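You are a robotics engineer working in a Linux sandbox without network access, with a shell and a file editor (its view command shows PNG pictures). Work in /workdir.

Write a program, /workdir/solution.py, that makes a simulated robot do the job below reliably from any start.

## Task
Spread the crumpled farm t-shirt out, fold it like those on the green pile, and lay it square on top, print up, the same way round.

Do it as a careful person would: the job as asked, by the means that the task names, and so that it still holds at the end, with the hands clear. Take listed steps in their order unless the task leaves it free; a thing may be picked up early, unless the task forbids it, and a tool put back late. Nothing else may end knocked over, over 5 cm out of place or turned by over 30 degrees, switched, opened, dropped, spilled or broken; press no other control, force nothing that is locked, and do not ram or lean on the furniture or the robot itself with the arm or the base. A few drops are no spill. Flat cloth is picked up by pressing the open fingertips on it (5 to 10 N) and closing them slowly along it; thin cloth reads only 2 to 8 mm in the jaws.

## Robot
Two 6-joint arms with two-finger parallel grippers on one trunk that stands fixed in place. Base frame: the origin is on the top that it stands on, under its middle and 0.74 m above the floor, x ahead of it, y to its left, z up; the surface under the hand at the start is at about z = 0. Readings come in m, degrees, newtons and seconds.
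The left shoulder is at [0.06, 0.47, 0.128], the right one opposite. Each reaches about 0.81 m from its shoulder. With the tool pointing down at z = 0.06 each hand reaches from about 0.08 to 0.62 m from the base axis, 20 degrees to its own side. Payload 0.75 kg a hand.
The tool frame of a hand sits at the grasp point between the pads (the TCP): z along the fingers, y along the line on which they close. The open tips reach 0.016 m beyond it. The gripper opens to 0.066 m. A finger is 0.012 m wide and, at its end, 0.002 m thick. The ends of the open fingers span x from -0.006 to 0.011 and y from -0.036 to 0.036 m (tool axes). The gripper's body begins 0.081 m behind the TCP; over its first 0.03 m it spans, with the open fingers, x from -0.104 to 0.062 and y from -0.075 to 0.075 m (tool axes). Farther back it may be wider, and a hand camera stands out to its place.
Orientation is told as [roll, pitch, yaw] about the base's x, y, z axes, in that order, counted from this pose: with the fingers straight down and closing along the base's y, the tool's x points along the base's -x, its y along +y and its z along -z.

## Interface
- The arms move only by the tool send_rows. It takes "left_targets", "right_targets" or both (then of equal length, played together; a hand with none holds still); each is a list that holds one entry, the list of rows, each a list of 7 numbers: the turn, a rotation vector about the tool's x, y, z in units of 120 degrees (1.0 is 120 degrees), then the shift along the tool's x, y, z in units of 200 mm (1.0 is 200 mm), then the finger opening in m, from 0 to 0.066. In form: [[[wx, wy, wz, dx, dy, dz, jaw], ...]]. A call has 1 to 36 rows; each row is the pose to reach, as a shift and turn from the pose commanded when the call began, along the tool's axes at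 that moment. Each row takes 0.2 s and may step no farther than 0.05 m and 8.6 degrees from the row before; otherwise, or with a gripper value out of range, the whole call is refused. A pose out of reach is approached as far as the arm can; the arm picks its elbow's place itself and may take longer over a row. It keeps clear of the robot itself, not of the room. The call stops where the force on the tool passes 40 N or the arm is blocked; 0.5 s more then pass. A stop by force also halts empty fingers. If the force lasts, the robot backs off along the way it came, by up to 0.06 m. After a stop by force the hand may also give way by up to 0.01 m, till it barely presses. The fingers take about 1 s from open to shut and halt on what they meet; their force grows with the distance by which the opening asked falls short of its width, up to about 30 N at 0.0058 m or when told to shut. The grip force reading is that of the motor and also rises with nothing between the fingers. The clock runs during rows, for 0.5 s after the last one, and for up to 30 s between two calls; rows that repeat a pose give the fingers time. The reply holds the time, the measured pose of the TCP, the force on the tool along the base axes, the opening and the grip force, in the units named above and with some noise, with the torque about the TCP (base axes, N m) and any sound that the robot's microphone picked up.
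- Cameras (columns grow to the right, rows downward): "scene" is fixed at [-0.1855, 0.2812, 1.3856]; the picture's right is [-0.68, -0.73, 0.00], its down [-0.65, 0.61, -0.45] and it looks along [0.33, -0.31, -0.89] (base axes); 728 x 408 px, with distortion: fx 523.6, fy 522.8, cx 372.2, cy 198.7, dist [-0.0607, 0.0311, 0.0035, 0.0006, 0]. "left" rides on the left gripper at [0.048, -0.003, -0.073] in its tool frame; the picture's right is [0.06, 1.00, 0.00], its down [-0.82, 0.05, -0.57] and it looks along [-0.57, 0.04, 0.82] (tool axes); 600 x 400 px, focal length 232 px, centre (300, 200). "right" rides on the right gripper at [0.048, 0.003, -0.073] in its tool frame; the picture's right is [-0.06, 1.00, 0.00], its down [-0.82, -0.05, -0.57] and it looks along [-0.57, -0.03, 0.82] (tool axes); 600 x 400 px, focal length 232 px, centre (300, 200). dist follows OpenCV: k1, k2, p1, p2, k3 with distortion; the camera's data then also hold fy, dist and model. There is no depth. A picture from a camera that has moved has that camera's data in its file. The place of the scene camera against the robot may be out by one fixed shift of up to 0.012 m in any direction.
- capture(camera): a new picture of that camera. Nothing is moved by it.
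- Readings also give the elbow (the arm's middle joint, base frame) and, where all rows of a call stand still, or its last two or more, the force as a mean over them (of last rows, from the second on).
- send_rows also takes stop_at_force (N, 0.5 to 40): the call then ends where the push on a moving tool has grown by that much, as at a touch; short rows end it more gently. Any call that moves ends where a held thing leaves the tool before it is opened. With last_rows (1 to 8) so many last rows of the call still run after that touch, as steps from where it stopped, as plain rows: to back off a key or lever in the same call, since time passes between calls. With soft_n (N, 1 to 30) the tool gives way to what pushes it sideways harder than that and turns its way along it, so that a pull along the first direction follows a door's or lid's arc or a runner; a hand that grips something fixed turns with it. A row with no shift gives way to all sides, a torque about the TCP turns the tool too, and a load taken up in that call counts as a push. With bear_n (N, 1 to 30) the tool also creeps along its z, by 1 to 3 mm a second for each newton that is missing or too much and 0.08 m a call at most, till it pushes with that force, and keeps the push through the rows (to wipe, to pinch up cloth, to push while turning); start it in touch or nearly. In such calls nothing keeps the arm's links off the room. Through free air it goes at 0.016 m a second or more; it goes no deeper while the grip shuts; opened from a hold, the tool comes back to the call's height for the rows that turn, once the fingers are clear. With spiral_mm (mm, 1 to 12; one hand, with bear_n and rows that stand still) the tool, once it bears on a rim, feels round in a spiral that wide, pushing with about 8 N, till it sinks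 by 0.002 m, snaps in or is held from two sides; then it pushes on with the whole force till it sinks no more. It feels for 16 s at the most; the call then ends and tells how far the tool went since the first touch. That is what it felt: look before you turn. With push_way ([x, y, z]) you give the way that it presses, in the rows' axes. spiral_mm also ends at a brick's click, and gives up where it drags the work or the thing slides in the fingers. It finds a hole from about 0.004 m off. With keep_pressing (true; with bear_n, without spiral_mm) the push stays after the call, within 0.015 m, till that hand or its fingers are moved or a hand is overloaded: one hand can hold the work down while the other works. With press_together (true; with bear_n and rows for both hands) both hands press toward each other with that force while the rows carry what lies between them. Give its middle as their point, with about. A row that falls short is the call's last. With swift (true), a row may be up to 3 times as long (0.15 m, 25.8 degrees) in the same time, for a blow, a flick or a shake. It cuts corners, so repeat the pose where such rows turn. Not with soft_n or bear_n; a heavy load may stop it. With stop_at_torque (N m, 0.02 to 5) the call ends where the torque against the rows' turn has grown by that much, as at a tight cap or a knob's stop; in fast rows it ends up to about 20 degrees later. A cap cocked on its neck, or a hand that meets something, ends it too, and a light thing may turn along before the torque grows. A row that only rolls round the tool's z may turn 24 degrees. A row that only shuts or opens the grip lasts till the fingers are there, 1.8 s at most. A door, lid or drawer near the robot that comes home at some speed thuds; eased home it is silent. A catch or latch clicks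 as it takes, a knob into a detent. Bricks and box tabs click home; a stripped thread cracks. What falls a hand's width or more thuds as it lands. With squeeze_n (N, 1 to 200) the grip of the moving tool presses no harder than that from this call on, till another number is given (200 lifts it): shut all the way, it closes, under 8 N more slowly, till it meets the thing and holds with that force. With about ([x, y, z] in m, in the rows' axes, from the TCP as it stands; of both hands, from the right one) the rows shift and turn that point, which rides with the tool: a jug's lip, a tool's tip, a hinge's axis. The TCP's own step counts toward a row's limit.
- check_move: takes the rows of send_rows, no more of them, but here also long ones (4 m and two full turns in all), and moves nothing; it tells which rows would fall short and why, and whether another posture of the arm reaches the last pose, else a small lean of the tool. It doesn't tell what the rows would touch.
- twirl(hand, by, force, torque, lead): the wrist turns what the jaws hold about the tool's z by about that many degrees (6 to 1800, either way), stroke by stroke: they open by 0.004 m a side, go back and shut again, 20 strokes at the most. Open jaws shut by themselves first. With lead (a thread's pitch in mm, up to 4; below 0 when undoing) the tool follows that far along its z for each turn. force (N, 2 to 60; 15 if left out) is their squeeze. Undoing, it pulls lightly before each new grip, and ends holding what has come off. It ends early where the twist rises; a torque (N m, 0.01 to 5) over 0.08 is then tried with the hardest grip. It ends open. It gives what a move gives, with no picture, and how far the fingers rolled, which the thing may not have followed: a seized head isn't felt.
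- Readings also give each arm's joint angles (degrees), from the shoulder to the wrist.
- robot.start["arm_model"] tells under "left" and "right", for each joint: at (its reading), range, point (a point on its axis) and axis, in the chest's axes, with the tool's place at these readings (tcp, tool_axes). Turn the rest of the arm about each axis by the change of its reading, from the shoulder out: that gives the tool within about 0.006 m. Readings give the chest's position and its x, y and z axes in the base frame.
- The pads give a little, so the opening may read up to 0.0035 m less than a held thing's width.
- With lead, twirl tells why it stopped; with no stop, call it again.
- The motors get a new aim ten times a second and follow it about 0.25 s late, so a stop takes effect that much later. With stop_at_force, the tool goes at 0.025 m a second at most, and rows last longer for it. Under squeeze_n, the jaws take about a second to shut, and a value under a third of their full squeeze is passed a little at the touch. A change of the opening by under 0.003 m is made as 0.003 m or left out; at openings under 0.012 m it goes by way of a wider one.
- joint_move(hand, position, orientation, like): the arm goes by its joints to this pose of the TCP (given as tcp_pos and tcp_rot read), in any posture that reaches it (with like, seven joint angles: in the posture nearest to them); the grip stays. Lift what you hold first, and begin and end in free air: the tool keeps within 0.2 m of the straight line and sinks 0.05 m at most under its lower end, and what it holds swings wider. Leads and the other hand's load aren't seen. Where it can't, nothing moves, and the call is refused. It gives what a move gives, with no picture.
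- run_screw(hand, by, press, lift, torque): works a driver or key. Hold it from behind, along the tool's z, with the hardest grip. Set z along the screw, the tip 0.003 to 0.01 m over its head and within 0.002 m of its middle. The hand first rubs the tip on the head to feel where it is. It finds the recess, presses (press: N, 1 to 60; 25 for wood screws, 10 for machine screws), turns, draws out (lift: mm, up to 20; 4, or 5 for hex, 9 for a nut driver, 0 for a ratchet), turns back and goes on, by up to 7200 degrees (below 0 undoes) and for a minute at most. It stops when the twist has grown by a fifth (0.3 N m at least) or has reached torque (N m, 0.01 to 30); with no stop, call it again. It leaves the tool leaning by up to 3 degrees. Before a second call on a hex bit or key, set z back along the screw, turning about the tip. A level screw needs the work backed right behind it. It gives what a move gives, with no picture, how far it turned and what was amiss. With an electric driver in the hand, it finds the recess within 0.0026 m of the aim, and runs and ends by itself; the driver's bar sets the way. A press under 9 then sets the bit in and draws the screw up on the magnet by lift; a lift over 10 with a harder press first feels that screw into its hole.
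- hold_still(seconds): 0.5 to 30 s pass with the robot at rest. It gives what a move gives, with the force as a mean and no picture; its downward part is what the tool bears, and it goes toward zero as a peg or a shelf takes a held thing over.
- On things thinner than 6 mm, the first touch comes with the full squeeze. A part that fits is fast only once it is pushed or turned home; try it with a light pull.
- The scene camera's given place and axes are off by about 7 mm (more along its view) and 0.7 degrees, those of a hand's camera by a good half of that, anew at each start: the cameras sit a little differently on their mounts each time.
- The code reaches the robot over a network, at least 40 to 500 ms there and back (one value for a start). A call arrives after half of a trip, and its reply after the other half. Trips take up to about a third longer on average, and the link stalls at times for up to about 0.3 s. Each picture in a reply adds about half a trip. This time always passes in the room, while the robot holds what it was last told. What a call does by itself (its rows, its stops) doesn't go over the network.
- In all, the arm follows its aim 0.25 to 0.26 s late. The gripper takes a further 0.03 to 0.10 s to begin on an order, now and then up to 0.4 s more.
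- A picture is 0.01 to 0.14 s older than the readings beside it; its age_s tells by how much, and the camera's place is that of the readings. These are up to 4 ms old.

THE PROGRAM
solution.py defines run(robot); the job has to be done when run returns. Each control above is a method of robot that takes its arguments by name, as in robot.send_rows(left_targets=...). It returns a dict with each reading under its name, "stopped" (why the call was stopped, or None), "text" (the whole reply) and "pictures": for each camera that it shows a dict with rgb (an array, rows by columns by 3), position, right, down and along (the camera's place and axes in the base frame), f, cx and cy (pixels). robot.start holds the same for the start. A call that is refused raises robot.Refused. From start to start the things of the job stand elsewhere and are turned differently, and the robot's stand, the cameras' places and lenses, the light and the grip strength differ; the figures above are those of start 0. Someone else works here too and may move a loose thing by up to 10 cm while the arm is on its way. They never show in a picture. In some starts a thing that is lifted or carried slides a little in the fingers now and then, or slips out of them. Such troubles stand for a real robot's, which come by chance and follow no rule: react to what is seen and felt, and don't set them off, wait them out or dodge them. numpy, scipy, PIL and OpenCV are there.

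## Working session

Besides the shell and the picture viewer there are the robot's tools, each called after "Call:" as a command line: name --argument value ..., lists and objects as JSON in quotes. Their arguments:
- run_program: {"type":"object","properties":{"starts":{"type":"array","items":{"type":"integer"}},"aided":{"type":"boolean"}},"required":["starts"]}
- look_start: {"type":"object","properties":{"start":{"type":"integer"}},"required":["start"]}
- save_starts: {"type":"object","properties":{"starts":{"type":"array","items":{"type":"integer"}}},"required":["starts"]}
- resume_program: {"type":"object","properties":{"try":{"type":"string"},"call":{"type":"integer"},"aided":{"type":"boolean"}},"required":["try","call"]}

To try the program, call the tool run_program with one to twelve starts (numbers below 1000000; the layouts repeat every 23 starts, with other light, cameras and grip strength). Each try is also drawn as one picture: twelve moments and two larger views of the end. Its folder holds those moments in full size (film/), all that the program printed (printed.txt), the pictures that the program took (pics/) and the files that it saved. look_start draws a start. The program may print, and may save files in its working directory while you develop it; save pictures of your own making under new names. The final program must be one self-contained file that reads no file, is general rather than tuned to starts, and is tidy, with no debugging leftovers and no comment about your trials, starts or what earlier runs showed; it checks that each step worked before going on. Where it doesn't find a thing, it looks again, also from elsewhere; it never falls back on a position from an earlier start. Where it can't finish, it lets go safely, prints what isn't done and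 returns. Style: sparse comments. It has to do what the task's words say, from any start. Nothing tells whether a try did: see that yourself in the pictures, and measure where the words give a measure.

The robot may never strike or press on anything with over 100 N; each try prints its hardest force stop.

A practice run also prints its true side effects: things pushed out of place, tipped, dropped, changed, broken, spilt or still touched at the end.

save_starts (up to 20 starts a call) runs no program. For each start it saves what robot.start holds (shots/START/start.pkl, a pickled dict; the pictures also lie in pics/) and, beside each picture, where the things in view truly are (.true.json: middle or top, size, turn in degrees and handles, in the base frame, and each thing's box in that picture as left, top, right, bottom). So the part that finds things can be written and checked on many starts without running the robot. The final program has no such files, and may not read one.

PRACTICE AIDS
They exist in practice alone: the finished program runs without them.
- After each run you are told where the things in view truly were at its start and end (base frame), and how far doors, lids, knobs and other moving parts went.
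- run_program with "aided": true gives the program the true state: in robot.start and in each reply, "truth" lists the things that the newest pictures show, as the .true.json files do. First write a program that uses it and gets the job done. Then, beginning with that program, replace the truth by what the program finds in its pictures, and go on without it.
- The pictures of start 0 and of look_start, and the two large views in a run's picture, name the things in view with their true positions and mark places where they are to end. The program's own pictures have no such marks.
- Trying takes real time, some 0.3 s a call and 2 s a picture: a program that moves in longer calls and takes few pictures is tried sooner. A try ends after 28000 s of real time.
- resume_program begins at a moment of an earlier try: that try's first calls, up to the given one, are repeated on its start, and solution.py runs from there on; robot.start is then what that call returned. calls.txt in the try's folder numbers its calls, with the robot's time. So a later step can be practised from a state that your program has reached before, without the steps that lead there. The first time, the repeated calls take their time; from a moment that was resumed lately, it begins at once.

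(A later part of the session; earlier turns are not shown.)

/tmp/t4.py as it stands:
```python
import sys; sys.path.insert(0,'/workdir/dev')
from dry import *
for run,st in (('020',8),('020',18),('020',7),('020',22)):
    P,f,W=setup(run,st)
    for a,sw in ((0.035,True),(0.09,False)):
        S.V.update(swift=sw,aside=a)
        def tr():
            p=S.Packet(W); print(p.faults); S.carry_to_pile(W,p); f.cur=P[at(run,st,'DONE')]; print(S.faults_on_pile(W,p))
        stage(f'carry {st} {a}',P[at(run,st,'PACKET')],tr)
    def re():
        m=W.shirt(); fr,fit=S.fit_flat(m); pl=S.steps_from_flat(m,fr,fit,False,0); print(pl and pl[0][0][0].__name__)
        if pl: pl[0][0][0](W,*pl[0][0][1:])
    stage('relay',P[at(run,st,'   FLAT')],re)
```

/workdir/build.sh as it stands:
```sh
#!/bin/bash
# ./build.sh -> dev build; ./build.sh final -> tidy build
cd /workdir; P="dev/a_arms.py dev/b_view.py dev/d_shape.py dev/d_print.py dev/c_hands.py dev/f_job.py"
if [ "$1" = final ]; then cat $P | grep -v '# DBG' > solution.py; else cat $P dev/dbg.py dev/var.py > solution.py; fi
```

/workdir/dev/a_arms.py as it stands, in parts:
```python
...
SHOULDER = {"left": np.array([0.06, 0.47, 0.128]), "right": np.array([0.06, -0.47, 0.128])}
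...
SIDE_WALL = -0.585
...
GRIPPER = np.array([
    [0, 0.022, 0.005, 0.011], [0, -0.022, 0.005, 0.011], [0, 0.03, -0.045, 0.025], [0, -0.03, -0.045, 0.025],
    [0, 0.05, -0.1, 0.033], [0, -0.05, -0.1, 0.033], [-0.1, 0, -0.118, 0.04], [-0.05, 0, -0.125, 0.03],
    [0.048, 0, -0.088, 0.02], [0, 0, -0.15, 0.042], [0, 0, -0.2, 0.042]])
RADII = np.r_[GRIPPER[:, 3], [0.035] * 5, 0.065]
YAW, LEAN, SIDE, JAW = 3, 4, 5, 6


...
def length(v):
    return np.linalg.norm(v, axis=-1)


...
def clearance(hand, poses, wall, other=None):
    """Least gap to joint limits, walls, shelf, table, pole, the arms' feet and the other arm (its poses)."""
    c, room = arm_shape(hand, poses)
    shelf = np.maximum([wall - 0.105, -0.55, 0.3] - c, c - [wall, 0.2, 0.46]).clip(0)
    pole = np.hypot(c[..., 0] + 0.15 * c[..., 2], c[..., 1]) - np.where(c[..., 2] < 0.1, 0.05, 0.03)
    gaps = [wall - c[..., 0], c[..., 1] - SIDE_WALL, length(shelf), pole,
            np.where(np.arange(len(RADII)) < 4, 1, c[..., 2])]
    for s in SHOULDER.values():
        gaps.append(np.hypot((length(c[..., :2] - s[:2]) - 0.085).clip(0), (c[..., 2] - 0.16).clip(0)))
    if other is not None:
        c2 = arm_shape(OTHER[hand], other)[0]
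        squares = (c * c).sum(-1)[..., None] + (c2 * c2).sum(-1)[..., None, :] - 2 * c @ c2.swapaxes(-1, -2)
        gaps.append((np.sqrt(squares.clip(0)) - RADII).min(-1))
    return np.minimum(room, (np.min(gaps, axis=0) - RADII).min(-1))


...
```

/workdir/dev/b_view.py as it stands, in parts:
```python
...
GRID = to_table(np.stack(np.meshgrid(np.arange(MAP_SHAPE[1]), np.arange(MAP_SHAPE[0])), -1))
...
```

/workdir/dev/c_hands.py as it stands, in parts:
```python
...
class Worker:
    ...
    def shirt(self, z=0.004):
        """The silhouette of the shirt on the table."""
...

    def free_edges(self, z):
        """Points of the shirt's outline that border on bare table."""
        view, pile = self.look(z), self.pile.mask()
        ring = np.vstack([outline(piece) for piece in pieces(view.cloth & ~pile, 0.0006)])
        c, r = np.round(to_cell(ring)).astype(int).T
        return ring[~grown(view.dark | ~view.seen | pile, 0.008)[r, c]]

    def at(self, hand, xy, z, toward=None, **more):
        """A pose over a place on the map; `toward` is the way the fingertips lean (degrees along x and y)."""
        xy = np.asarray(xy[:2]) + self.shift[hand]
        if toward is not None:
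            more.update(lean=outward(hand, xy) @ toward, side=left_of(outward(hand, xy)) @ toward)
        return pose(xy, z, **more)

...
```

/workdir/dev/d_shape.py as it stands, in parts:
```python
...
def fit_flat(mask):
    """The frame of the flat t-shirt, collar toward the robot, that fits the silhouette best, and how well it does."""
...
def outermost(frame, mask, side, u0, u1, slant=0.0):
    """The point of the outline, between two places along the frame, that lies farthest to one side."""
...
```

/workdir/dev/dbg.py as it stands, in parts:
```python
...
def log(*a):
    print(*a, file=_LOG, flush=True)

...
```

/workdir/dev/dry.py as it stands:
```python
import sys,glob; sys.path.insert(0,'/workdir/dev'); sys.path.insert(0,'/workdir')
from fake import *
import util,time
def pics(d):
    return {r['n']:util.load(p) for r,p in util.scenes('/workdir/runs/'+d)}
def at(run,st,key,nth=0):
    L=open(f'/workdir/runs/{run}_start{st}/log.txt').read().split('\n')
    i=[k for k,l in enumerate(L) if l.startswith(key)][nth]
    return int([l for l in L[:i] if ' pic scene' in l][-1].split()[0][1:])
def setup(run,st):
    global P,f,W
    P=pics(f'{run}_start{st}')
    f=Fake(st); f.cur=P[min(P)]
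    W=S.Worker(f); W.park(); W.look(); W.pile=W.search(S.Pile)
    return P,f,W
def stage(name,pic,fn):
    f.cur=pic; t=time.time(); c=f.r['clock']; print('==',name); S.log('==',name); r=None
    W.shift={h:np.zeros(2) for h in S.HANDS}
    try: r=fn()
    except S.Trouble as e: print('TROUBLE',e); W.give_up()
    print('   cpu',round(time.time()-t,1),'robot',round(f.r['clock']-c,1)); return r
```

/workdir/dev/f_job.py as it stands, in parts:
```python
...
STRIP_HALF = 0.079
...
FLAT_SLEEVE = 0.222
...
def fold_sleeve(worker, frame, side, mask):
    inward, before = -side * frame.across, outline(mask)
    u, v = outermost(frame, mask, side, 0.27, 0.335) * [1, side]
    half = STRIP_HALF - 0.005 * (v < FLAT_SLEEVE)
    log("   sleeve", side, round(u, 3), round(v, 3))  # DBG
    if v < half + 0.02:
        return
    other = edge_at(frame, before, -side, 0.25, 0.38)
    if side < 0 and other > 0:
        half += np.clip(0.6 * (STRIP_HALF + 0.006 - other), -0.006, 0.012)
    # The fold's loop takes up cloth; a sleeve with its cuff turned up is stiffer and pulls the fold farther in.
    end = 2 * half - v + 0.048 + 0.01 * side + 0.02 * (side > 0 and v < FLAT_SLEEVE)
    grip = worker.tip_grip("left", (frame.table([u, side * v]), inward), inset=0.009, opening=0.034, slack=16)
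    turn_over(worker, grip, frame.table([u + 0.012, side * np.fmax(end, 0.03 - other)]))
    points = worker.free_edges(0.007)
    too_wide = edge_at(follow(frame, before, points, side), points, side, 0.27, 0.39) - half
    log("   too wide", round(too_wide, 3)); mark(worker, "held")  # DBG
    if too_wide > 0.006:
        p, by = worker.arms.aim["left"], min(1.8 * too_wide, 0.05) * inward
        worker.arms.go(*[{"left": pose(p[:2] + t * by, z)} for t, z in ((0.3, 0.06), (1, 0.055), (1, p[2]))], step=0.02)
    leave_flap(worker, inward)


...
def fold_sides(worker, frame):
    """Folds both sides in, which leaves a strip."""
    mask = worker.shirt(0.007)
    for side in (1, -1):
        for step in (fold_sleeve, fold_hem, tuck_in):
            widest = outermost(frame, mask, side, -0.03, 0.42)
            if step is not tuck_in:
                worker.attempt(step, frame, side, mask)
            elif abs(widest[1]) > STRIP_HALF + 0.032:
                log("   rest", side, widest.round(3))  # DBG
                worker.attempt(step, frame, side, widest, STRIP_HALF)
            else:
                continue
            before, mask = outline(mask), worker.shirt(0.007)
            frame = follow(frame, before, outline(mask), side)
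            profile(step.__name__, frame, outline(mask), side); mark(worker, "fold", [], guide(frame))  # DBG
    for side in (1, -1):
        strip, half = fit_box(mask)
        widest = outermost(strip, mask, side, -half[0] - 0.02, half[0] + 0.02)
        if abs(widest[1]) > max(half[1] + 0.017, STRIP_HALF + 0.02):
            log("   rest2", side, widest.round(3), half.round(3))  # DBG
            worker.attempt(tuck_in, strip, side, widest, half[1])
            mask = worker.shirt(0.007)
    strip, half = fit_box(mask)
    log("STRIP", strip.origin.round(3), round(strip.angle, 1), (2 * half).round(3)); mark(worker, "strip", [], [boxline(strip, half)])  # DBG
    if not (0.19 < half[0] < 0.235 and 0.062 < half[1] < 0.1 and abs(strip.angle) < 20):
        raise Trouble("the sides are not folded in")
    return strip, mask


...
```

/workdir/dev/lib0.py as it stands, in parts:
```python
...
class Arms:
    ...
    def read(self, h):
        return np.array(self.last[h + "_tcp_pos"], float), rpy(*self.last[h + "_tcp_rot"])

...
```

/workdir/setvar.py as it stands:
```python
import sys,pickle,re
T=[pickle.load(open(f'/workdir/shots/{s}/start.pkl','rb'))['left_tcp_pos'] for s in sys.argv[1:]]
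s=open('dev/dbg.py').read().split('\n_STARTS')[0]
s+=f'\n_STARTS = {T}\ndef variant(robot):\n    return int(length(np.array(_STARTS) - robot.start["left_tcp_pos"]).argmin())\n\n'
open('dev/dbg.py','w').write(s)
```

```bash
cd /workdir && cat > /tmp/t7.py <<'E'
import sys; sys.path.insert(0,'/workdir/dev')
from fake import *
import glob,re
out=[]
for f in glob.glob('/workdir/runs/01[5-9]_start*/log.txt')+glob.glob('/workdir/runs/02*_start*/log.txt'):
    for l in open(f):
        if 'bear_n' in l:
            for h,p,r,w in re.findall(r'\| (\w) p=(\[.*?\]) r=(\[.*?\]) F=.*? w=([\d.]+)',l):
                p=np.array(eval(p)); h=dict(l='left',r='right')[h]; d=S.length(p[:2]-S.SHOULDER[h][:2])
                if d<0.2:
                    R=Rot.from_euler('xyz',eval(r),degrees=True).as_matrix()@S.FINGERS_DOWN
                    c=p+S.GRIPPER[:,:3]@R.T
                    rad=S.length(c[:,:2]-S.SHOULDER[h][:2])
                    wrist=p-0.2*R[:,2]
                    out.append((round(rad[8],3),h[0],'FAIL' if float(w)>0.02 else 'ok  ',round(d,3),p[2],(rad[[2,3,4,5,6,8,9,10]]*1000).round(),round(c[8,2],3),round(S.length(wrist-S.SHOULDER[h]),3),r))
for o in sorted(out,key=lambda o:o[0])[:60]: print(*o)
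print([o for o in sorted(out,key=lambda o:o[0])[60:] if o[2]=='FAIL'])
E
python /tmp/t7.py
```

```text
0.121 l ok   0.154 0.0181 [173. 151. 189. 156. 264. 121. 172. 179.] 0.112 0.199 [1.2, 8.1, -97.0]
0.122 l ok   0.146 0.0172 [171. 139. 192. 144. 255. 122. 171. 180.] 0.113 0.199 [1.1, 11.9, -87.1]
0.123 l FAIL 0.145 0.0361 [172. 136. 193. 139. 252. 123. 169. 177.] 0.132 0.206 [0.7, 11.7, -88.6]
0.124 l FAIL 0.149 0.037 [174. 137. 193. 136. 248. 124. 165. 170.] 0.131 0.201 [0.6, 7.8, -90.8]
0.125 l ok   0.167 0.0186 [175. 170. 184. 177. 274. 125. 177. 180.] 0.11 0.201 [0.4, 3.8, -89.6]
0.126 l ok   0.161 0.0193 [181. 144. 194. 134. 246. 126. 158. 158.] 0.107 0.182 [1.2, -0.3, -90.3]
0.127 l ok   0.17 0.0184 [178. 172. 187. 179. 276. 127. 179. 182.] 0.109 0.203 [0.8, 3.6, -89.6]
0.127 l ok   0.164 0.0165 [183. 148. 197. 139. 251. 127. 162. 162.] 0.104 0.185 [0.8, 0.0, -90.1]
0.128 l ok   0.156 0.0175 [180. 144. 198. 143. 256. 128. 171. 176.] 0.111 0.197 [1.5, 8.1, -91.2]
0.128 l ok   0.146 0.0207 [174. 141. 198. 149. 260. 128. 180. 192.] 0.119 0.209 [1.4, 16.2, -90.5]
0.128 l ok   0.176 0.0168 [183. 174. 190. 175. 275. 128. 175. 175.] 0.104 0.196 [0.8, -0.4, -86.6]
0.129 l ok   0.177 0.0165 [183. 174. 190. 176. 275. 129. 175. 175.] 0.104 0.196 [0.8, -0.4, -86.3]
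0.129 l ok   0.141 0.0236 [168. 150. 195. 171. 274. 129. 195. 213.] 0.123 0.228 [3.6, 23.0, -41.4]
0.129 l ok   0.178 0.0166 [184. 175. 190. 176. 275. 129. 175. 175.] 0.104 0.196 [1.1, -0.7, -86.1]
0.129 l ok   0.154 0.0163 [179. 145. 200. 148. 260. 129. 176. 185.] 0.112 0.203 [1.7, 11.6, -88.3]
0.13 l FAIL 0.15 0.0443 [178. 138. 200. 137. 251. 130. 171. 179.] 0.14 0.211 [0.9, 11.7, -84.7]
0.131 l ok   0.173 0.0186 [180. 178. 188. 186. 281. 131. 183. 186.] 0.11 0.207 [0.9, 3.8, -85.7]
0.132 l FAIL 0.153 0.0496 [180. 136. 200. 131. 244. 132. 166. 171.] 0.143 0.209 [0.3, 8.0, -91.3]
0.132 l ok   0.172 0.0185 [189. 158. 201. 151. 261. 132. 170. 169.] 0.106 0.192 [1.4, 0.0, -94.6]
0.133 l FAIL 0.161 0.0432 [184. 139. 200. 127. 238. 133. 159. 159.] 0.131 0.196 [0.6, 0.0, -88.9]
0.133 l ok   0.151 0.0441 [180. 136. 202. 134. 247. 133. 171. 178.] 0.14 0.21 [0.9, 11.7, -92.8]
0.133 l ok   0.157 0.0202 [182. 150. 204. 154. 266. 133. 182. 191.] 0.116 0.21 [1.2, 12.2, -91.2]
0.134 l ok   0.172 0.0198 [190. 157. 203. 149. 260. 134. 170. 169.] 0.108 0.193 [1.2, -0.2, -90.0]
0.134 l ok   0.162 0.0195 [186. 144. 203. 136. 249. 134. 167. 169.] 0.11 0.192 [1.4, 3.8, -91.9]
0.135 l FAIL 0.164 0.0373 [187. 144. 202. 133. 244. 135. 163. 163.] 0.125 0.196 [0.5, -0.1, -89.8]
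0.135 l FAIL 0.149 0.0553 [180. 136. 204. 137. 250. 135. 176. 186.] 0.153 0.221 [0.9, 15.8, -90.5]
0.136 l ok   0.163 0.0173 [188. 149. 206. 147. 259. 136. 176. 181.] 0.111 0.201 [2.2, 8.1, -90.7]
0.136 l FAIL 0.154 0.0361 [183. 140. 205. 139. 252. 136. 175. 183.] 0.132 0.21 [0.9, 12.2, -95.0]
0.137 l ok   0.176 0.0186 [193. 161. 206. 153. 264. 137. 173. 172.] 0.106 0.195 [1.2, -0.5, -88.5]
0.137 l ok   0.159 0.0184 [186. 147. 207. 147. 260. 137. 180. 188.] 0.114 0.207 [1.5, 11.9, -84.8]
0.138 l ok   0.18 0.0205 [196. 165. 207. 157. 267. 138. 175. 173.] 0.107 0.196 [1.7, -1.4, -88.8]
0.138 l FAIL 0.16 0.034 [186. 143. 206. 137. 250. 138. 173. 177.] 0.128 0.206 [0.5, 7.6, -88.7]
0.138 l ok   0.174 0.0208 [193. 157. 207. 147. 258. 138. 171. 171.] 0.108 0.194 [1.0, -0.5, -92.7]
0.139 l ok   0.173 0.0158 [191. 171. 206. 176. 284. 139. 191. 198.] 0.11 0.215 [2.1, 8.0, -96.1]
0.139 l FAIL 0.153 0.0391 [184. 141. 209. 142. 255. 139. 182. 192.] 0.137 0.218 [0.6, 16.2, -90.8]
0.14 l ok   0.153 0.0183 [184. 139. 208. 139. 252. 140. 180. 190.] 0.116 0.207 [1.0, 16.1, -91.0]
0.14 l FAIL 0.16 0.0398 [188. 142. 208. 135. 248. 140. 172. 176.] 0.133 0.208 [0.7, 7.7, -90.0]
0.141 l ok   0.166 0.019 [191. 146. 209. 137. 249. 141. 171. 173.] 0.11 0.195 [0.2, 3.2, -88.2]
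0.141 l ok   0.171 0.0164 [193. 151. 208. 139. 250. 141. 169. 169.] 0.104 0.19 [0.4, -0.7, -81.0]
0.141 l ok   0.168 0.0178 [191. 146. 208. 134. 246. 141. 168. 169.] 0.106 0.191 [-0.5, -0.1, -87.3]
0.142 l ok   0.161 0.0166 [189. 147. 211. 145. 258. 142. 181. 189.] 0.113 0.207 [1.3, 12.3, -92.6]
0.142 l ok   0.161 0.0158 [189. 148. 211. 147. 261. 142. 183. 190.] 0.112 0.208 [1.4, 12.3, -94.9]
0.142 l ok   0.181 0.0213 [198. 164. 211. 156. 267. 142. 177. 176.] 0.109 0.199 [1.0, -0.8, -91.5]
0.142 l ok   0.177 0.0187 [197. 159. 211. 149. 260. 142. 175. 174.] 0.106 0.196 [0.9, -0.4, -90.0]
0.142 l ok   0.184 0.0162 [199. 173. 211. 168. 277. 142. 184. 184.] 0.104 0.204 [0.7, 0.3, -97.7]
0.142 l ok   0.173 0.0164 [195. 152. 210. 140. 252. 142. 171. 170.] 0.104 0.192 [0.8, -0.3, -89.3]
0.143 l ok   0.17 0.0181 [194. 148. 210. 135. 246. 143. 169. 168.] 0.106 0.191 [0.8, -0.1, -89.1]
0.143 l ok   0.176 0.0191 [197. 156. 212. 143. 255. 143. 173. 171.] 0.107 0.194 [1.4, -0.5, -92.4]
0.143 l ok   0.185 0.0162 [200. 174. 211. 169. 278. 143. 185. 185.] 0.105 0.205 [0.7, 0.4, -97.4]
0.143 l ok   0.184 0.0196 [199. 173. 211. 168. 277. 143. 184. 183.] 0.108 0.205 [0.8, 0.0, -91.1]
0.144 l ok   0.165 0.0184 [192. 148. 212. 142. 255. 144. 178. 183.] 0.112 0.203 [0.7, 7.8, -91.5]
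0.144 l ok   0.178 0.0174 [198. 159. 213. 147. 259. 144. 175. 174.] 0.105 0.196 [0.9, -0.5, -86.4]
0.144 l FAIL 0.155 0.0416 [187. 138. 212. 137. 248. 144. 180. 190.] 0.139 0.218 [-0.2, 15.9, -93.1]
0.145 l ok   0.173 0.0178 [197. 154. 214. 146. 258. 145. 177. 179.] 0.108 0.2 [1.0, 3.4, -89.0]
0.145 l ok   0.18 0.0192 [200. 162. 213. 152. 264. 145. 178. 177.] 0.107 0.199 [1.0, -0.3, -91.5]
0.145 l FAIL 0.151 0.0447 [186. 138. 213. 142. 252. 145. 187. 202.] 0.144 0.225 [1.3, 23.3, -91.6]
0.146 l ok   0.194 0.0162 [197. 196. 200. 200. 294. 146. 194. 194.] 0.104 0.213 [1.5, 0.0, -78.2]
0.146 l ok   0.184 0.0178 [202. 168. 215. 159. 270. 146. 182. 181.] 0.105 0.202 [0.6, -0.8, -85.8]
0.146 l ok   0.194 0.0162 [197. 196. 201. 201. 294. 146. 195. 195.] 0.104 0.214 [1.5, 0.1, -78.3]
0.147 l ok   0.178 0.0182 [200. 157. 215. 146. 257. 147. 176. 176.] 0.106 0.198 [0.6, -0.2, -89.9]
[(np.float64(0.147), 'l', 'FAIL', np.float64(0.165), np.float64(0.0388), array([192., 141., 211., 127., 236., 147., 168., 169.]), np.float64(0.13), np.float64(0.202), '[1.0, 3.7, -90.1]'), (np.float64(0.147), 'l', 'FAIL', np.float64(0.165), np.float64(0.0342), array([193., 144., 213., 135., 247., 147., 175., 179.]), np.float64(0.128), np.float64(0.207), '[0.8, 7.8, -90.8]')]
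```

```bash
cd /workdir && python - <<'E'
def edit(p,*pairs):
    s=open(p).read()
    for a,b in pairs:
        assert s.count(a)==1,(s.count(a),a)
        s=s.replace(a,b)
    open(p,'w').write(s)
edit('dev/a_arms.py',('''RADII = np.r_[GRIPPER[:, 3], [0.035] * 5, 0.065]
''','''RADII = np.r_[GRIPPER[:, 3], [0.035] * 5, 0.065]
IS_FINGER = np.arange(len(RADII)) < 4
'''),('''    gaps = [wall - c[..., 0], c[..., 1] - SIDE_WALL, length(shelf), pole,
            np.where(np.arange(len(RADII)) < 4, 1, c[..., 2])]
    for s in SHOULDER.values():
        gaps.append(np.hypot((length(c[..., :2] - s[:2]) - 0.085).clip(0), (c[..., 2] - 0.16).clip(0)))
''','''    gaps = [wall - c[..., 0], c[..., 1] - SIDE_WALL, length(shelf), pole, np.where(IS_FINGER, 1, c[..., 2])]
    for s in SHOULDER.values():
        foot = length(c[..., :2] - s[:2]) - np.where(IS_FINGER, 0.114, 0.085)
        gaps.append(np.hypot(foot.clip(0), (c[..., 2] - 0.16).clip(0)))
'''))
edit('dev/c_hands.py',('''    def free_edges(self, z):''','''    def clear_of_foot(self, mask):
        return mask & (length(GRID + self.shift["left"] - SHOULDER["left"][:2]) > 0.166)

    def free_edges(self, z):'''))
edit('dev/f_job.py',('''    u, v = outermost(frame, mask, side, 0.27, 0.335) * [1, side]
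    half = STRIP_HALF - 0.005 * (v < FLAT_SLEEVE)
''','''    turned_up = side * outermost(frame, mask, side, 0.27, 0.37)[1] < FLAT_SLEEVE
    u, v = outermost(frame, worker.clear_of_foot(mask), side, 0.27, 0.335) * [1, side]
    half = STRIP_HALF - 0.005 * turned_up
'''),('0.02 * (side > 0 and v < FLAT_SLEEVE)','0.02 * (side > 0 and turned_up)'),
('widest = outermost(frame, mask, side, -0.03, 0.42)','widest = outermost(frame, worker.clear_of_foot(mask), side, -0.03, 0.42)'))
E
./build.sh; cat > /tmp/t8.py <<'E'
import sys; sys.path.insert(0,'/workdir/dev')
from dry import *
for st in (21,18,8,16):
    P,f,W=setup('020',st)
    a,b=at('020',st,'   FLAT'),at('020',st,'STRIP')
    f.cur=P[a]; m=W.shirt(); fr=S.fit_flat(m)[0]
    for sh in ([-0.03,0.014],[0,0]):
        W.sight=lambda *a:None
        def go():
            W.shift={h:np.array(sh) for h in S.HANDS}; S.fold_sleeve(W,fr,-1,m)
        stage(f'sleeve {st} {sh}',P[a],go)
E
python /tmp/t8.py; grep -E "sleeve|grip" /tmp/t/log.txt; python /tmp/t4.py 2>&1 | grep -v "^\[" | head -40
```

```text
== sleeve 21 [-0.03, 0.014]
   cpu 0.4 robot 19.8
== sleeve 21 [0, 0]
   cpu 0.3 robot 20.0
== sleeve 18 [-0.03, 0.014]
   cpu 0.3 robot 19.0
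== sleeve 18 [0, 0]
   cpu 0.3 robot 19.8
== sleeve 8 [-0.03, 0.014]
   cpu 0.2 robot 19.4
== sleeve 8 [0, 0]
   cpu 0.3 robot 19.2
== sleeve 16 [-0.03, 0.014]
   cpu 0.1 robot 19.4
== sleeve 16 [0, 0]
   cpu 0.3 robot 19.8
== sleeve 21 [-0.03, 0.014]
   sleeve -1 0.291 0.219
   grip left [0.231, 0.355, 0.018, -92.477, -8.746, 13.398, 0.0] 0.019
== sleeve 21 [0, 0]
   sleeve -1 0.32 0.238
   grip left [0.202, 0.375, 0.018, -92.477, -12.486, 20.497, 0.0] 0.019
== sleeve 18 [-0.03, 0.014]
   sleeve -1 0.293 0.215
   grip left [0.211, 0.33, 0.018, -88.969, -2.93, 2.723, 0.0] 0.02
== sleeve 18 [0, 0]
   sleeve -1 0.318 0.234
   grip left [0.186, 0.349, 0.018, -88.969, -2.83, 2.827, 0.0] 0.018
== sleeve 8 [-0.03, 0.014]
   sleeve -1 0.334 0.183
   grip left [0.179, 0.303, 0.018, -90.788, 0.0, 0.0, 0.0] 0.025
== sleeve 8 [0, 0]
   sleeve -1 0.334 0.183
   grip left [0.179, 0.303, 0.018, -90.788, 0.0, 0.0, 0.0] 0.05
== sleeve 16 [-0.03, 0.014]
   sleeve -1 0.299 0.203
   grip left [0.225, 0.345, 0.018, -93.176, -7.075, 9.692, 0.0] 0.019
== sleeve 16 [0, 0]
   sleeve -1 0.326 0.223
   grip left [0.2, 0.367, 0.018, -93.176, -8.787, 13.371, 0.0] 0.019
== carry 8 0.035
t 20.4 rows 15 tight (-0.006, 'left', 9, [0.39, 0.17, 0.04, 11.13, 23.56, -18.57, 0.0])
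t 30.4 rows 6 tight (0.0, 'right', 5, [0.13, -0.34, 0.08, 180.66, -10.8, 25.59, 0.0])
   cpu 1.5 robot 36.8
== carry 8 0.09
t 57.2 rows 15 tight (-0.006, 'left', 9, [0.39, 0.17, 0.04, 11.13, 23.68, -18.42, 0.0])
t 67.6 rows 6 tight (0.0, 'right', 5, [0.13, -0.34, 0.08, 180.66, -10.8, 25.59, 0.0])
   cpu 1.4 robot 37.2
== relay
lay_by_hem
t 79.2 rows 12 tight (-0.002, 'right', 5, [0.4, -0.21, 0.14, 2.07, 11.51, -9.86, 0.0])
   cpu 0.9 robot 31.0
== carry 18 0.035
t 19.8 rows 15 tight (0.001, 'left', 9, [0.41, 0.17, 0.04, 5.76, 21.06, -21.37, 0.0])
   cpu 1.5 robot 36.6
== carry 18 0.09
t 56.4 rows 15 tight (0.0, 'left', 9, [0.41, 0.17, 0.04, 5.76, 21.15, -21.27, 0.0])
   cpu 1.5 robot 37.0
== relay
None
   cpu 0.1 robot 0.0
== carry 7 0.035
t 12.0 rows 15 tight (-0.021, 'right', 9, [0.37, 0.12, 0.04, 165.87, 37.54, -28.04, 0.0])
t 32.0 rows 6 tight (-0.011, 'right', 5, [0.12, -0.36, 0.08, 181.73, -80.08, 37.21, 0.0])
t 33.6 rows 4 tight (-0.008, 'right', 0, [0.13, -0.36, 0.08, 181.73, -85.99, 31.9, 0.0])
   cpu 1.8 robot 39.6
== carry 7 0.09
t 51.6 rows 15 tight (-0.021, 'right', 9, [0.37, 0.12, 0.04, 165.87, 37.54, -28.04, 0.0])
t 72.0 rows 6 tight (-0.011, 'right', 5, [0.12, -0.36, 0.08, 181.73, -80.08, 37.21, 0.0])
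t 73.6 rows 4 tight (-0.008, 'right', 0, [0.13, -0.36, 0.08, 181.73, -85.99, 31.9, 0.0])
   cpu 1.8 robot 40.0
== relay
lay_by_hem
   cpu 0.8 robot 31.4
== carry 22 0.035
   cpu 1.4 robot 36.2
== carry 22 0.09
   cpu 1.4 robot 36.6
== relay
lay_by_hem
```

```bash
cd /workdir && cat > /tmp/ed.py <<'E'
def edit(p,*pairs):
    s=open(p).read()
    for a,b in pairs:
        assert s.count(a)==1,(s.count(a),a)
        s=s.replace(a,b)
    open(p,'w').write(s)
E
cp /tmp/ed.py dev/ed.py; python - <<'E'
import sys; sys.path.insert(0,'dev')
from ed import edit
edit('dev/a_arms.py',('''IS_FINGER = np.arange(len(RADII)) < 4
''',''),('''    gaps = [wall - c[..., 0], c[..., 1] - SIDE_WALL, length(shelf), pole, np.where(IS_FINGER, 1, c[..., 2])]
    for s in SHOULDER.values():
        foot = length(c[..., :2] - s[:2]) - np.where(IS_FINGER, 0.114, 0.085)
        gaps.append(np.hypot(foot.clip(0), (c[..., 2] - 0.16).clip(0)))
''','''    gaps = [wall - c[..., 0], c[..., 1] - SIDE_WALL, length(shelf), pole,
            np.where(np.arange(len(RADII)) < 4, 1, c[..., 2])]
    for s in SHOULDER.values():
        for radius, height in ((0.085, 0.16), (0.118, 0.022)):
            gaps.append(np.hypot((length(c[..., :2] - s[:2]) - radius).clip(0), (c[..., 2] - height).clip(0)))
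'''))
E
./build.sh;python /tmp/t8.py | grep -v cpu; grep -E "grip" /tmp/t/log.txt; python /tmp/t4.py 2>&1 | grep -E "^(==|t |TROU)" | head -40; python setvar.py 0 2 3 4 5 6 9 10 13 15 17 23; ./build.sh
```

```text
== sleeve 21 [-0.03, 0.014]
== sleeve 21 [0, 0]
== sleeve 18 [-0.03, 0.014]
== sleeve 18 [0, 0]
== sleeve 8 [-0.03, 0.014]
== sleeve 8 [0, 0]
== sleeve 16 [-0.03, 0.014]
== sleeve 16 [0, 0]
   grip left [0.231, 0.355, 0.018, -92.477, -2.186, 3.35, 0.0] 0.022
   grip left [0.202, 0.375, 0.018, -92.477, -2.081, 3.416, 0.0] 0.018
   grip left [0.211, 0.33, 0.018, -88.969, 0.0, 0.0, 0.0] 0.027
   grip left [0.186, 0.349, 0.018, -88.969, 0.0, 0.0, 0.0] 0.026
   grip left [0.179, 0.303, 0.018, -90.788, 0.0, 0.0, 0.0] 0.033
   grip left [0.179, 0.303, 0.018, -90.788, 0.0, 0.0, 0.0] 0.057
   grip left [0.225, 0.345, 0.018, -93.176, 0.0, 0.0, 0.0] 0.02
   grip left [0.2, 0.367, 0.018, -93.176, -2.197, 3.343, 0.0] 0.022
== carry 8 0.035
t 20.4 rows 15 tight (-0.006, 'left', 9, [0.39, 0.17, 0.04, 11.13, 23.56, -18.57, 0.0])
== carry 8 0.09
t 57.2 rows 15 tight (-0.006, 'left', 9, [0.39, 0.17, 0.04, 11.13, 23.68, -18.42, 0.0])
== relay
t 79.2 rows 12 tight (-0.002, 'right', 5, [0.4, -0.21, 0.14, 2.07, 11.51, -9.86, 0.0])
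== carry 18 0.035
t 19.8 rows 15 tight (0.001, 'left', 9, [0.41, 0.17, 0.04, 5.76, 21.06, -21.37, 0.0])
== carry 18 0.09
t 56.4 rows 15 tight (0.0, 'left', 9, [0.41, 0.17, 0.04, 5.76, 21.15, -21.27, 0.0])
== relay
== carry 7 0.035
t 12.0 rows 15 tight (-0.021, 'right', 9, [0.37, 0.12, 0.04, 165.87, 37.54, -28.04, 0.0])
t 30.4 rows 6 tight (0.004, 'right', 5, [0.12, -0.36, 0.08, 181.73, -12.08, 25.21, 0.0])
== carry 7 0.09
t 49.0 rows 15 tight (-0.021, 'right', 9, [0.37, 0.12, 0.04, 165.87, 37.54, -28.04, 0.0])
t 67.8 rows 6 tight (0.004, 'right', 5, [0.12, -0.36, 0.08, 181.73, -12.08, 25.21, 0.0])
== relay
== carry 22 0.035
== carry 22 0.09
== relay
```

Call:
run_program --starts '[0,2,3,4,5,6,9,10,13,15,17,23]' --aided true

```text
start 0: the program ran to its end; ended at 691 s after 355 calls; force stops 0; side effects: none; picture: runs/021_start0/film.png
truly, at the start (base frame, m): green farm t-shirt middle [0.224, 0.186, 0.036], its own corners (two of the hem, then the upper outer ends) [[0.203, 0.164, 0.002], [0.225, 0.214, 0.002], [0.215, 0.273, 0.001], [0.266, 0.142, 0.001]], the middle of its top edge [0.216, 0.228, 0.056], 17% lying open; castings tin middle [0.552, -0.46, 0.37], turned -82.0 degrees; castings tin middle [0.544, -0.388, 0.37], turned -83.0 degrees; castings tin middle [0.551, -0.316, 0.37], turned -94.0 degrees; castings tin middle [0.545, -0.244, 0.37], turned -99.0 degrees; worm tea bottle middle [0.548, 0.14, 0.395], turned -90.0 degrees; castings tin middle [0.551, -0.172, 0.37], turned -91.0 degrees; folded green t-shirt middle [0.153, -0.233, 0.031], turned -89.0 degrees; folded green t-shirt middle [0.151, -0.23, 0.01], turned -91.0 degrees; worm tea bottle middle [0.549, 0.08, 0.395], turned -99.0 degrees
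truly, at the end (base frame, m): green farm t-shirt middle [0.347, 0.106, 0.008], its own corners (two of the hem, then the upper outer ends) [[0.163, 0.271, 0.002], [0.437, 0.276, 0.033], [0.346, 0.085, 0.007], [0.174, -0.056, 0.003]], the middle of its top edge [0.416, -0.064, 0.015], 72% lying open; castings tin middle [0.552, -0.46, 0.37], turned -82.0 degrees; castings tin middle [0.544, -0.388, 0.37], turned -83.0 degrees; folded green t-shirt middle [0.152, -0.233, 0.031], turned -89.0 degrees; folded green t-shirt middle [0.151, -0.23, 0.01], turned -91.0 degrees; castings tin middle [0.551, -0.316, 0.37], turned -94.0 degrees; castings tin middle [0.545, -0.244, 0.37], turned -99.0 degrees; castings tin middle [0.551, -0.172, 0.37], turned -91.0 degrees

start 2: the program ran to its end; ended at 700 s after 352 calls; force stops 0; side effects: none; picture: runs/021_start2/film.png
truly, at the start (base frame, m): green farm t-shirt middle [0.21, 0.228, 0.036], its own corners (two of the hem, then the upper outer ends) [[0.186, 0.21, 0.002], [0.216, 0.257, 0.002], [0.215, 0.317, 0.001], [0.245, 0.179, 0.001]], the middle of its top edge [0.209, 0.272, 0.056], 17% lying open; castings tin middle [0.594, -0.388, 0.37], turned -83.0 degrees; folded green t-shirt middle [0.203, -0.233, 0.031], turned -89.0 degrees; folded green t-shirt middle [0.201, -0.23, 0.01], turned -91.0 degrees; worm tea bottle middle [0.598, 0.14, 0.395], turned -90.0 degrees
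truly, at the end (base frame, m): green farm t-shirt middle [0.173, -0.228, 0.055], its own corners (two of the hem, then the upper outer ends) [[0.245, -0.198, 0.053], [0.23, -0.267, 0.056], [0.194, -0.216, 0.058], [0.172, -0.211, 0.056]], the middle of its top edge [0.313, -0.222, 0.043], 29% lying open; folded green t-shirt middle [0.203, -0.233, 0.031], turned -89.0 degrees; folded green t-shirt middle [0.201, -0.23, 0.01], turned -91.0 degrees; castings tin middle [0.594, -0.388, 0.37], turned -83.0 degrees
Not done: it sticks out over the pile; it is not smooth on the pile

start 3: the program ran to its end; ended at 628 s after 309 calls; force stops 0; side effects: none; picture: runs/021_start3/film.png
truly, at the start (base frame, m): green farm t-shirt middle [0.229, 0.204, 0.036], its own corners (two of the hem, then the upper outer ends) [[0.208, 0.182, 0.002], [0.231, 0.232, 0.002], [0.22, 0.291, 0.001], [0.271, 0.16, 0.001]], the middle of its top edge [0.221, 0.246, 0.056], 17% lying open; worm tea bottle middle [0.548, 0.14, 0.395], turned -90.0 degrees; castings tin middle [0.545, -0.244, 0.37], turned -99.0 degrees; worm tea bottle middle [0.549, 0.08, 0.395], turned -99.0 degrees; castings tin middle [0.551, -0.172, 0.37], turned -91.0 degrees; folded green t-shirt middle [0.153, -0.233, 0.031], turned -89.0 degrees; folded green t-shirt middle [0.151, -0.23, 0.01], turned -91.0 degrees; worm tea bottle middle [0.547, 0.02, 0.395], turned -95.0 degrees
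truly, at the end (base frame, m): green farm t-shirt middle [0.389, 0.15, 0.007], its own corners (two of the hem, then the upper outer ends) [[0.177, 0.277, 0.002], [0.205, -0.017, 0.012], [0.523, -0.042, 0.028], [0.532, 0.33, 0.02]], the middle of its top edge [0.415, 0.169, 0.006], 71% lying open; folded green t-shirt middle [0.153, -0.233, 0.031], turned -89.0 degrees; folded green t-shirt middle [0.151, -0.23, 0.01], turned -91.0 degrees; castings tin middle [0.545, -0.244, 0.37], turned -99.0 degrees; castings tin middle [0.551, -0.172, 0.37], turned -91.0 degrees

start 4: the program ran to its end; ended at 585 s after 301 calls; force stops 0; side effects: none; picture: runs/021_start4/film.png
truly, at the start (base frame, m): green farm t-shirt middle [0.274, 0.243, 0.036], its own corners (two of the hem, then the upper outer ends) [[0.255, 0.22, 0.002], [0.273, 0.272, 0.002], [0.257, 0.33, 0.001], [0.32, 0.204, 0.001]], the middle of its top edge [0.262, 0.285, 0.056], 18% lying open; castings tin middle [0.602, -0.46, 0.37], turned -82.0 degrees; castings tin middle [0.594, -0.388, 0.37], turned -83.0 degrees; castings tin middle [0.601, -0.316, 0.37], turned -94.0 degrees; castings tin middle [0.595, -0.244, 0.37], turned -99.0 degrees; folded green t-shirt middle [0.203, -0.233, 0.031], turned -89.0 degrees; folded green t-shirt middle [0.201, -0.23, 0.01], turned -91.0 degrees; castings tin middle [0.601, -0.172, 0.37], turned -91.0 degrees; worm tea bottle middle [0.597, 0.02, 0.395], turned -95.0 degrees
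truly, at the end (base frame, m): green farm t-shirt middle [0.177, -0.245, 0.055], its own corners (two of the hem, then the upper outer ends) [[0.256, -0.203, 0.052], [0.26, -0.293, 0.055], [0.199, -0.234, 0.048], [0.155, -0.188, 0.051]], the middle of its top edge [0.303, -0.233, 0.043], 30% lying open; folded green t-shirt middle [0.202, -0.232, 0.031], turned -89.0 degrees; folded green t-shirt middle [0.201, -0.229, 0.01], turned -92.0 degrees; castings tin middle [0.602, -0.46, 0.37], turned -82.0 degrees; castings tin middle [0.594, -0.388, 0.37], turned -83.0 degrees; castings tin middle [0.601, -0.316, 0.37], turned -94.0 degrees; castings tin middle [0.595, -0.244, 0.37], turned -99.0 degrees; castings tin middle [0.601, -0.172, 0.37], turned -91.0 degrees
Not done: it sticks out over the pile; it is not smooth on the pile

start 5: the program ran to its end; ended at 640 s after 322 calls; force stops 1, the hardest at 40 N; side effects: none; picture: runs/021_start5/film.png
truly, at the start (base frame, m): green farm t-shirt middle [0.151, 0.211, 0.036], its own corners (two of the hem, then the upper outer ends) [[0.136, 0.185, 0.002], [0.146, 0.239, 0.002], [0.122, 0.294, 0.001], [0.203, 0.179, 0.001]], the middle of its top edge [0.133, 0.25, 0.056], 17% lying open; castings tin middle [0.552, -0.46, 0.37], turned -82.0 degrees; castings tin middle [0.544, -0.388, 0.37], turned -83.0 degrees; castings tin middle [0.551, -0.316, 0.37], turned -94.0 degrees; worm tea bottle middle [0.548, 0.14, 0.395], turned -90.0 degrees; castings tin middle [0.545, -0.244, 0.37], turned -99.0 degrees; worm tea bottle middle [0.549, 0.08, 0.395], turned -99.0 degrees; castings tin middle [0.551, -0.172, 0.37], turned -91.0 degrees; folded green t-shirt middle [0.153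, -0.233, 0.031], turned -89.0 degrees; folded green t-shirt middle [0.151, -0.23, 0.01], turned -91.0 degrees; worm tea bottle middle [0.547, 0.02, 0.395], turned -95.0 degrees; worm tea bottle middle [0.546, -0.1, 0.395], turned -82.0 degrees
truly, at the end (base frame, m): green farm t-shirt middle [0.298, 0.147, 0.004], its own corners (two of the hem, then the upper outer ends) [[0.513, 0.31, 0.002], [0.518, 0.007, 0.011], [0.193, -0.094, 0.007], [0.16, 0.318, 0.018]], the middle of its top edge [0.098, 0.147, 0.003], 91% lying open; folded green t-shirt middle [0.153, -0.233, 0.031], turned -89.0 degrees; folded green t-shirt middle [0.151, -0.23, 0.01], turned -91.0 degrees; castings tin middle [0.544, -0.388, 0.37], turned -83.0 degrees; castings tin middle [0.552, -0.46, 0.37], turned -82.0 degrees; castings tin middle [0.551, -0.316, 0.37], turned -94.0 degrees; castings tin middle [0.545, -0.244, 0.37], turned -99.0 degrees; castings tin middle [0.551, -0.172, 0.37], turned -91.0 degrees

start 6: the program ran to its end; ended at 637 s after 314 calls; force stops 0; side effects: none; picture: runs/021_start6/film.png
truly, at the start (base frame, m): green farm t-shirt middle [0.189, 0.205, 0.036], its own corners (two of the hem, then the upper outer ends) [[0.182, 0.176, 0.002], [0.177, 0.231, 0.002], [0.138, 0.277, 0.001], [0.248, 0.189, 0.001]], the middle of its top edge [0.161, 0.238, 0.056], 17% lying open; castings tin middle [0.552, -0.46, 0.37], turned -82.0 degrees; castings tin middle [0.544, -0.388, 0.37], turned -83.0 degrees; castings tin middle [0.551, -0.316, 0.37], turned -94.0 degrees; worm tea bottle middle [0.548, 0.14, 0.395], turned -90.0 degrees; castings tin middle [0.545, -0.244, 0.37], turned -99.0 degrees; worm tea bottle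 middle [0.549, 0.08, 0.395], turned -99.0 degrees; castings tin middle [0.551, -0.172, 0.37], turned -91.0 degrees; folded green t-shirt middle [0.153, -0.233, 0.031], turned -89.0 degrees; worm tea bottle middle [0.547, 0.02, 0.395], turned -95.0 degrees; folded green t-shirt middle [0.151, -0.23, 0.01], turned -91.0 degrees; worm tea bottle middle [0.546, -0.1, 0.395], turned -82.0 degrees
truly, at the end (base frame, m): green farm t-shirt middle [0.279, 0.144, 0.004], its own corners (two of the hem, then the upper outer ends) [[0.5, 0.295, 0.013], [0.498, -0.011, 0.005], [0.167, -0.076, 0.016], [0.171, 0.377, 0.006]], the middle of its top edge [0.078, 0.143, 0.005], 92% lying open; castings tin middle [0.552, -0.46, 0.37], turned -82.0 degrees; castings tin middle [0.544, -0.388, 0.37], turned -83.0 degrees; folded green t-shirt middle [0.153, -0.233, 0.031], turned -89.0 degrees; castings tin middle [0.551, -0.316, 0.37], turned -94.0 degrees; folded green t-shirt middle [0.151, -0.23, 0.01], turned -91.0 degrees; castings tin middle [0.545, -0.244, 0.37], turned -99.0 degrees; castings tin middle [0.551, -0.172, 0.37], turned -91.0 degrees

start 9: the program ran to its end; ended at 717 s after 361 calls; force stops 0; side effects: none; picture: runs/021_start9/film.png
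truly, at the start (base frame, m): green farm t-shirt middle [0.2, 0.182, 0.036], its own corners (two of the hem, then the upper outer ends) [[0.184, 0.157, 0.002], [0.196, 0.211, 0.002], [0.173, 0.266, 0.001], [0.251, 0.149, 0.001]], the middle of its top edge [0.183, 0.223, 0.056], 18% lying open; castings tin middle [0.552, -0.46, 0.37], turned -82.0 degrees; castings tin middle [0.544, -0.388, 0.37], turned -83.0 degrees; castings tin middle [0.551, -0.316, 0.37], turned -94.0 degrees; castings tin middle [0.545, -0.244, 0.37], turned -99.0 degrees; worm tea bottle middle [0.548, 0.14, 0.395], turned -90.0 degrees; castings tin middle [0.551, -0.172, 0.37], turned -91.0 degrees; worm tea bottle middle [0.549, 0.08, 0.395], turned -99.0 degrees; folded green t-shirt middle [0.153, -0.233, 0.031], turned -89.0 degrees; folded green t-shirt middle [0.151, -0.23, 0.01], turned -91.0 degrees; worm tea bottle middle [0.546, -0.1, 0.395], turned -82.0 degrees
truly, at the end (base frame, m): green farm t-shirt middle [0.137, -0.231, 0.056], its own corners (two of the hem, then the upper outer ends) [[0.214, -0.215, 0.051], [0.215, -0.328, 0.042], [0.137, -0.238, 0.052], [0.14, -0.24, 0.048]], the middle of its top edge [0.252, -0.235, 0.043], 26% lying open; castings tin middle [0.544, -0.388, 0.37], turned -83.0 degrees; castings tin middle [0.552, -0.46, 0.37], turned -82.0 degrees; folded green t-shirt middle [0.151, -0.227, 0.031], turned -91.0 degrees; castings tin middle [0.551, -0.316, 0.37], turned -94.0 degrees; folded green t-shirt middle [0.15, -0.226, 0.01], turned -93.0 degrees; castings tin middle [0.545, -0.244, 0.37], turned -99.0 degrees; castings tin middle [0.551, -0.172, 0.37], turned -91.0 degrees
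The shirt lies folded on the pile.

start 10: the program ran to its end; ended at 626 s after 308 calls; force stops 0; side effects: none; picture: runs/021_start10/film.png
truly, at the start (base frame, m): green farm t-shirt middle [0.157, 0.212, 0.036], its own corners (two of the hem, then the upper outer ends) [[0.151, 0.182, 0.002], [0.143, 0.237, 0.002], [0.102, 0.28, 0.001], [0.216, 0.199, 0.001]], the middle of its top edge [0.127, 0.243, 0.056], 17% lying open; castings tin middle [0.552, -0.46, 0.37], turned -82.0 degrees; castings tin middle [0.544, -0.388, 0.37], turned -83.0 degrees; castings tin middle [0.551, -0.316, 0.37], turned -94.0 degrees; castings tin middle [0.545, -0.244, 0.37], turned -99.0 degrees; castings tin middle [0.551, -0.172, 0.37], turned -91.0 degrees; folded green t-shirt middle [0.153, -0.233, 0.031], turned -89.0 degrees; folded green t-shirt middle [0.151, -0.23, 0.01], turned -91.0 degrees; worm tea bottle middle [0.548, 0.14, 0.395], turned -90.0 degrees
truly, at the end (base frame, m): green farm t-shirt middle [0.397, 0.098, 0.01], its own corners (two of the hem, then the upper outer ends) [[0.3, 0.254, 0.004], [0.415, 0.32, 0.002], [0.267, 0.096, 0.001], [0.298, -0.029, 0.006]], the middle of its top edge [0.456, -0.066, 0.002], 49% lying open; castings tin middle [0.552, -0.46, 0.37], turned -82.0 degrees; castings tin middle [0.544, -0.388, 0.37], turned -83.0 degrees; folded green t-shirt middle [0.153, -0.233, 0.031], turned -89.0 degrees; folded green t-shirt middle [0.151, -0.23, 0.01], turned -91.0 degrees; castings tin middle [0.551, -0.316, 0.37], turned -94.0 degrees; castings tin middle [0.545, -0.244, 0.37], turned -99.0 degrees; castings tin middle [0.551, -0.172, 0.37], turned -91.0 degrees

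start 13: the program ran to its end; ended at 659 s after 318 calls; force stops 0; side effects: none; picture: runs/021_start13/film.png
truly, at the start (base frame, m): green farm t-shirt middle [0.206, 0.208, 0.036], its own corners (two of the hem, then the upper outer ends) [[0.192, 0.181, 0.002], [0.199, 0.236, 0.002], [0.172, 0.29, 0.001], [0.259, 0.179, 0.001]], the middle of its top edge [0.186, 0.247, 0.056], 17% lying open; castings tin middle [0.552, -0.46, 0.37], turned -82.0 degrees; castings tin middle [0.544, -0.388, 0.37], turned -83.0 degrees; castings tin middle [0.551, -0.316, 0.37], turned -94.0 degrees; castings tin middle [0.545, -0.244, 0.37], turned -99.0 degrees; castings tin middle [0.551, -0.172, 0.37], turned -91.0 degrees; folded green t-shirt middle [0.153, -0.233, 0.031], turned -89.0 degrees; folded green t-shirt middle [0.151, -0.23, 0.01], turned -91.0 degrees; worm tea bottle middle [0.55, -0.04, 0.395], turned -84.0 degrees; worm tea bottle middle [0.546, -0.1, 0.395], turned -82.0 degrees
truly, at the end (base frame, m): green farm t-shirt middle [0.369, 0.06, 0.007], its own corners (two of the hem, then the upper outer ends) [[0.448, 0.339, 0.009], [0.233, 0.138, 0.017], [0.408, -0.077, 0.006], [0.208, 0.128, 0.007]], the middle of its top edge [0.329, -0.1, 0.002], 51% lying open; castings tin middle [0.544, -0.388, 0.37], turned -83.0 degrees; castings tin middle [0.552, -0.46, 0.37], turned -82.0 degrees; folded green t-shirt middle [0.153, -0.233, 0.031], turned -89.0 degrees; folded green t-shirt middle [0.151, -0.23, 0.01], turned -91.0 degrees; castings tin middle [0.551, -0.316, 0.37], turned -94.0 degrees; castings tin middle [0.545, -0.244, 0.37], turned -99.0 degrees; castings tin middle [0.551, -0.172, 0.37], turned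 -91.0 degrees

start 15: the program ran to its end; ended at 621 s after 330 calls; force stops 0; side effects: none; picture: runs/021_start15/film.png
truly, at the start (base frame, m): green farm t-shirt middle [0.135, 0.247, 0.036], its own corners (two of the hem, then the upper outer ends) [[0.122, 0.219, 0.002], [0.127, 0.274, 0.002], [0.099, 0.327, 0.001], [0.189, 0.219, 0.001]], the middle of its top edge [0.114, 0.285, 0.056], 17% lying open; castings tin middle [0.552, -0.46, 0.37], turned -82.0 degrees; castings tin middle [0.544, -0.388, 0.37], turned -83.0 degrees; castings tin middle [0.551, -0.316, 0.37], turned -94.0 degrees; castings tin middle [0.545, -0.244, 0.37], turned -99.0 degrees; worm tea bottle middle [0.548, 0.14, 0.395], turned -90.0 degrees; castings tin middle [0.551, -0.172, 0.37], turned -91.0 degrees; folded green t-shirt middle [0.153, -0.233, 0.031], turned -89.0 degrees; worm tea bottle middle [0.549, 0.08, 0.395], turned -99.0 degrees; folded green t-shirt middle [0.151, -0.23, 0.01], turned -91.0 degrees; worm tea bottle middle [0.546, -0.1, 0.395], turned -82.0 degrees
truly, at the end (base frame, m): green farm t-shirt middle [0.125, -0.232, 0.055], its own corners (two of the hem, then the upper outer ends) [[0.211, -0.184, 0.057], [0.189, -0.332, 0.04], [0.109, -0.229, 0.046], [0.152, -0.21, 0.046]], the middle of its top edge [0.259, -0.238, 0.044], 31% lying open; castings tin middle [0.544, -0.388, 0.37], turned -83.0 degrees; castings tin middle [0.552, -0.46, 0.37], turned -82.0 degrees; folded green t-shirt middle [0.153, -0.233, 0.031], turned -89.0 degrees; folded green t-shirt middle [0.151, -0.23, 0.01], turned -91.0 degrees; castings tin middle [0.551, -0.316, 0.37], turned -94.0 degrees; castings tin middle [0.545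, -0.244, 0.37], turned -99.0 degrees; castings tin middle [0.551, -0.172, 0.37], turned -91.0 degrees
Not done: it sticks out over the pile

start 17: the program ran to its end; ended at 637 s after 280 calls; force stops 1, the hardest at 47 N; side effects: none; picture: runs/021_start17/film.png
truly, at the start (base frame, m): green farm t-shirt middle [0.225, 0.185, 0.036], its own corners (two of the hem, then the upper outer ends) [[0.211, 0.158, 0.002], [0.218, 0.213, 0.002], [0.19, 0.266, 0.001], [0.279, 0.157, 0.001]], the middle of its top edge [0.204, 0.224, 0.056], 18% lying open; worm tea bottle middle [0.548, 0.14, 0.395], turned -90.0 degrees; worm tea bottle middle [0.549, 0.08, 0.395], turned -99.0 degrees; folded green t-shirt middle [0.153, -0.233, 0.031], turned -89.0 degrees; folded green t-shirt middle [0.151, -0.23, 0.01], turned -91.0 degrees; worm tea bottle middle [0.547, 0.02, 0.395], turned -95.0 degrees; worm tea bottle middle [0.546, -0.1, 0.395], turned -82.0 degrees
truly, at the end (base frame, m): green farm t-shirt middle [0.425, 0.108, 0.012], its own corners (two of the hem, then the upper outer ends) [[0.341, 0.251, 0.002], [0.472, 0.323, 0.001], [0.297, 0.105, 0.001], [0.35, -0.01, 0.001]], the middle of its top edge [0.476, -0.046, 0.001], 44% lying open; folded green t-shirt middle [0.153, -0.233, 0.031], turned -89.0 degrees; folded green t-shirt middle [0.151, -0.23, 0.01], turned -91.0 degrees

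start 23: the program ran to its end; ended at 662 s after 307 calls; force stops 0; side effects: none; picture: runs/021_start23/film.png
truly, at the start (base frame, m): green farm t-shirt middle [0.224, 0.186, 0.036], its own corners (two of the hem, then the upper outer ends) [[0.203, 0.164, 0.002], [0.225, 0.214, 0.002], [0.215, 0.273, 0.001], [0.266, 0.142, 0.001]], the middle of its top edge [0.216, 0.228, 0.056], 17% lying open; castings tin middle [0.552, -0.46, 0.37], turned -82.0 degrees; castings tin middle [0.544, -0.388, 0.37], turned -83.0 degrees; castings tin middle [0.551, -0.316, 0.37], turned -94.0 degrees; castings tin middle [0.545, -0.244, 0.37], turned -99.0 degrees; castings tin middle [0.551, -0.172, 0.37], turned -91.0 degrees; worm tea bottle middle [0.549, 0.08, 0.395], turned -99.0 degrees; folded green t-shirt middle [0.153, -0.233, 0.031], turned -89.0 degrees; folded green t-shirt middle [0.151, -0.23, 0.01], turned -91.0 degrees; worm tea bottle middle [0.547, 0.02, 0.395], turned -95.0 degrees
truly, at the end (base frame, m): green farm t-shirt middle [0.29, 0.159, 0.005], its own corners (two of the hem, then the upper outer ends) [[0.52, 0.289, 0.013], [0.509, 0.002, 0.011], [0.167, -0.057, 0.007], [0.166, 0.317, 0.02]], the middle of its top edge [0.09, 0.175, 0.004], 90% lying open; castings tin middle [0.552, -0.46, 0.37], turned -82.0 degrees; castings tin middle [0.544, -0.388, 0.37], turned -83.0 degrees; folded green t-shirt middle [0.153, -0.233, 0.031], turned -89.0 degrees; castings tin middle [0.551, -0.316, 0.37], turned -94.0 degrees; folded green t-shirt middle [0.151, -0.23, 0.01], turned -91.0 degrees; castings tin middle [0.545, -0.244, 0.37], turned -99.0 degrees; castings tin middle [0.551, -0.172, 0.37], turned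 -91.0 degrees
```

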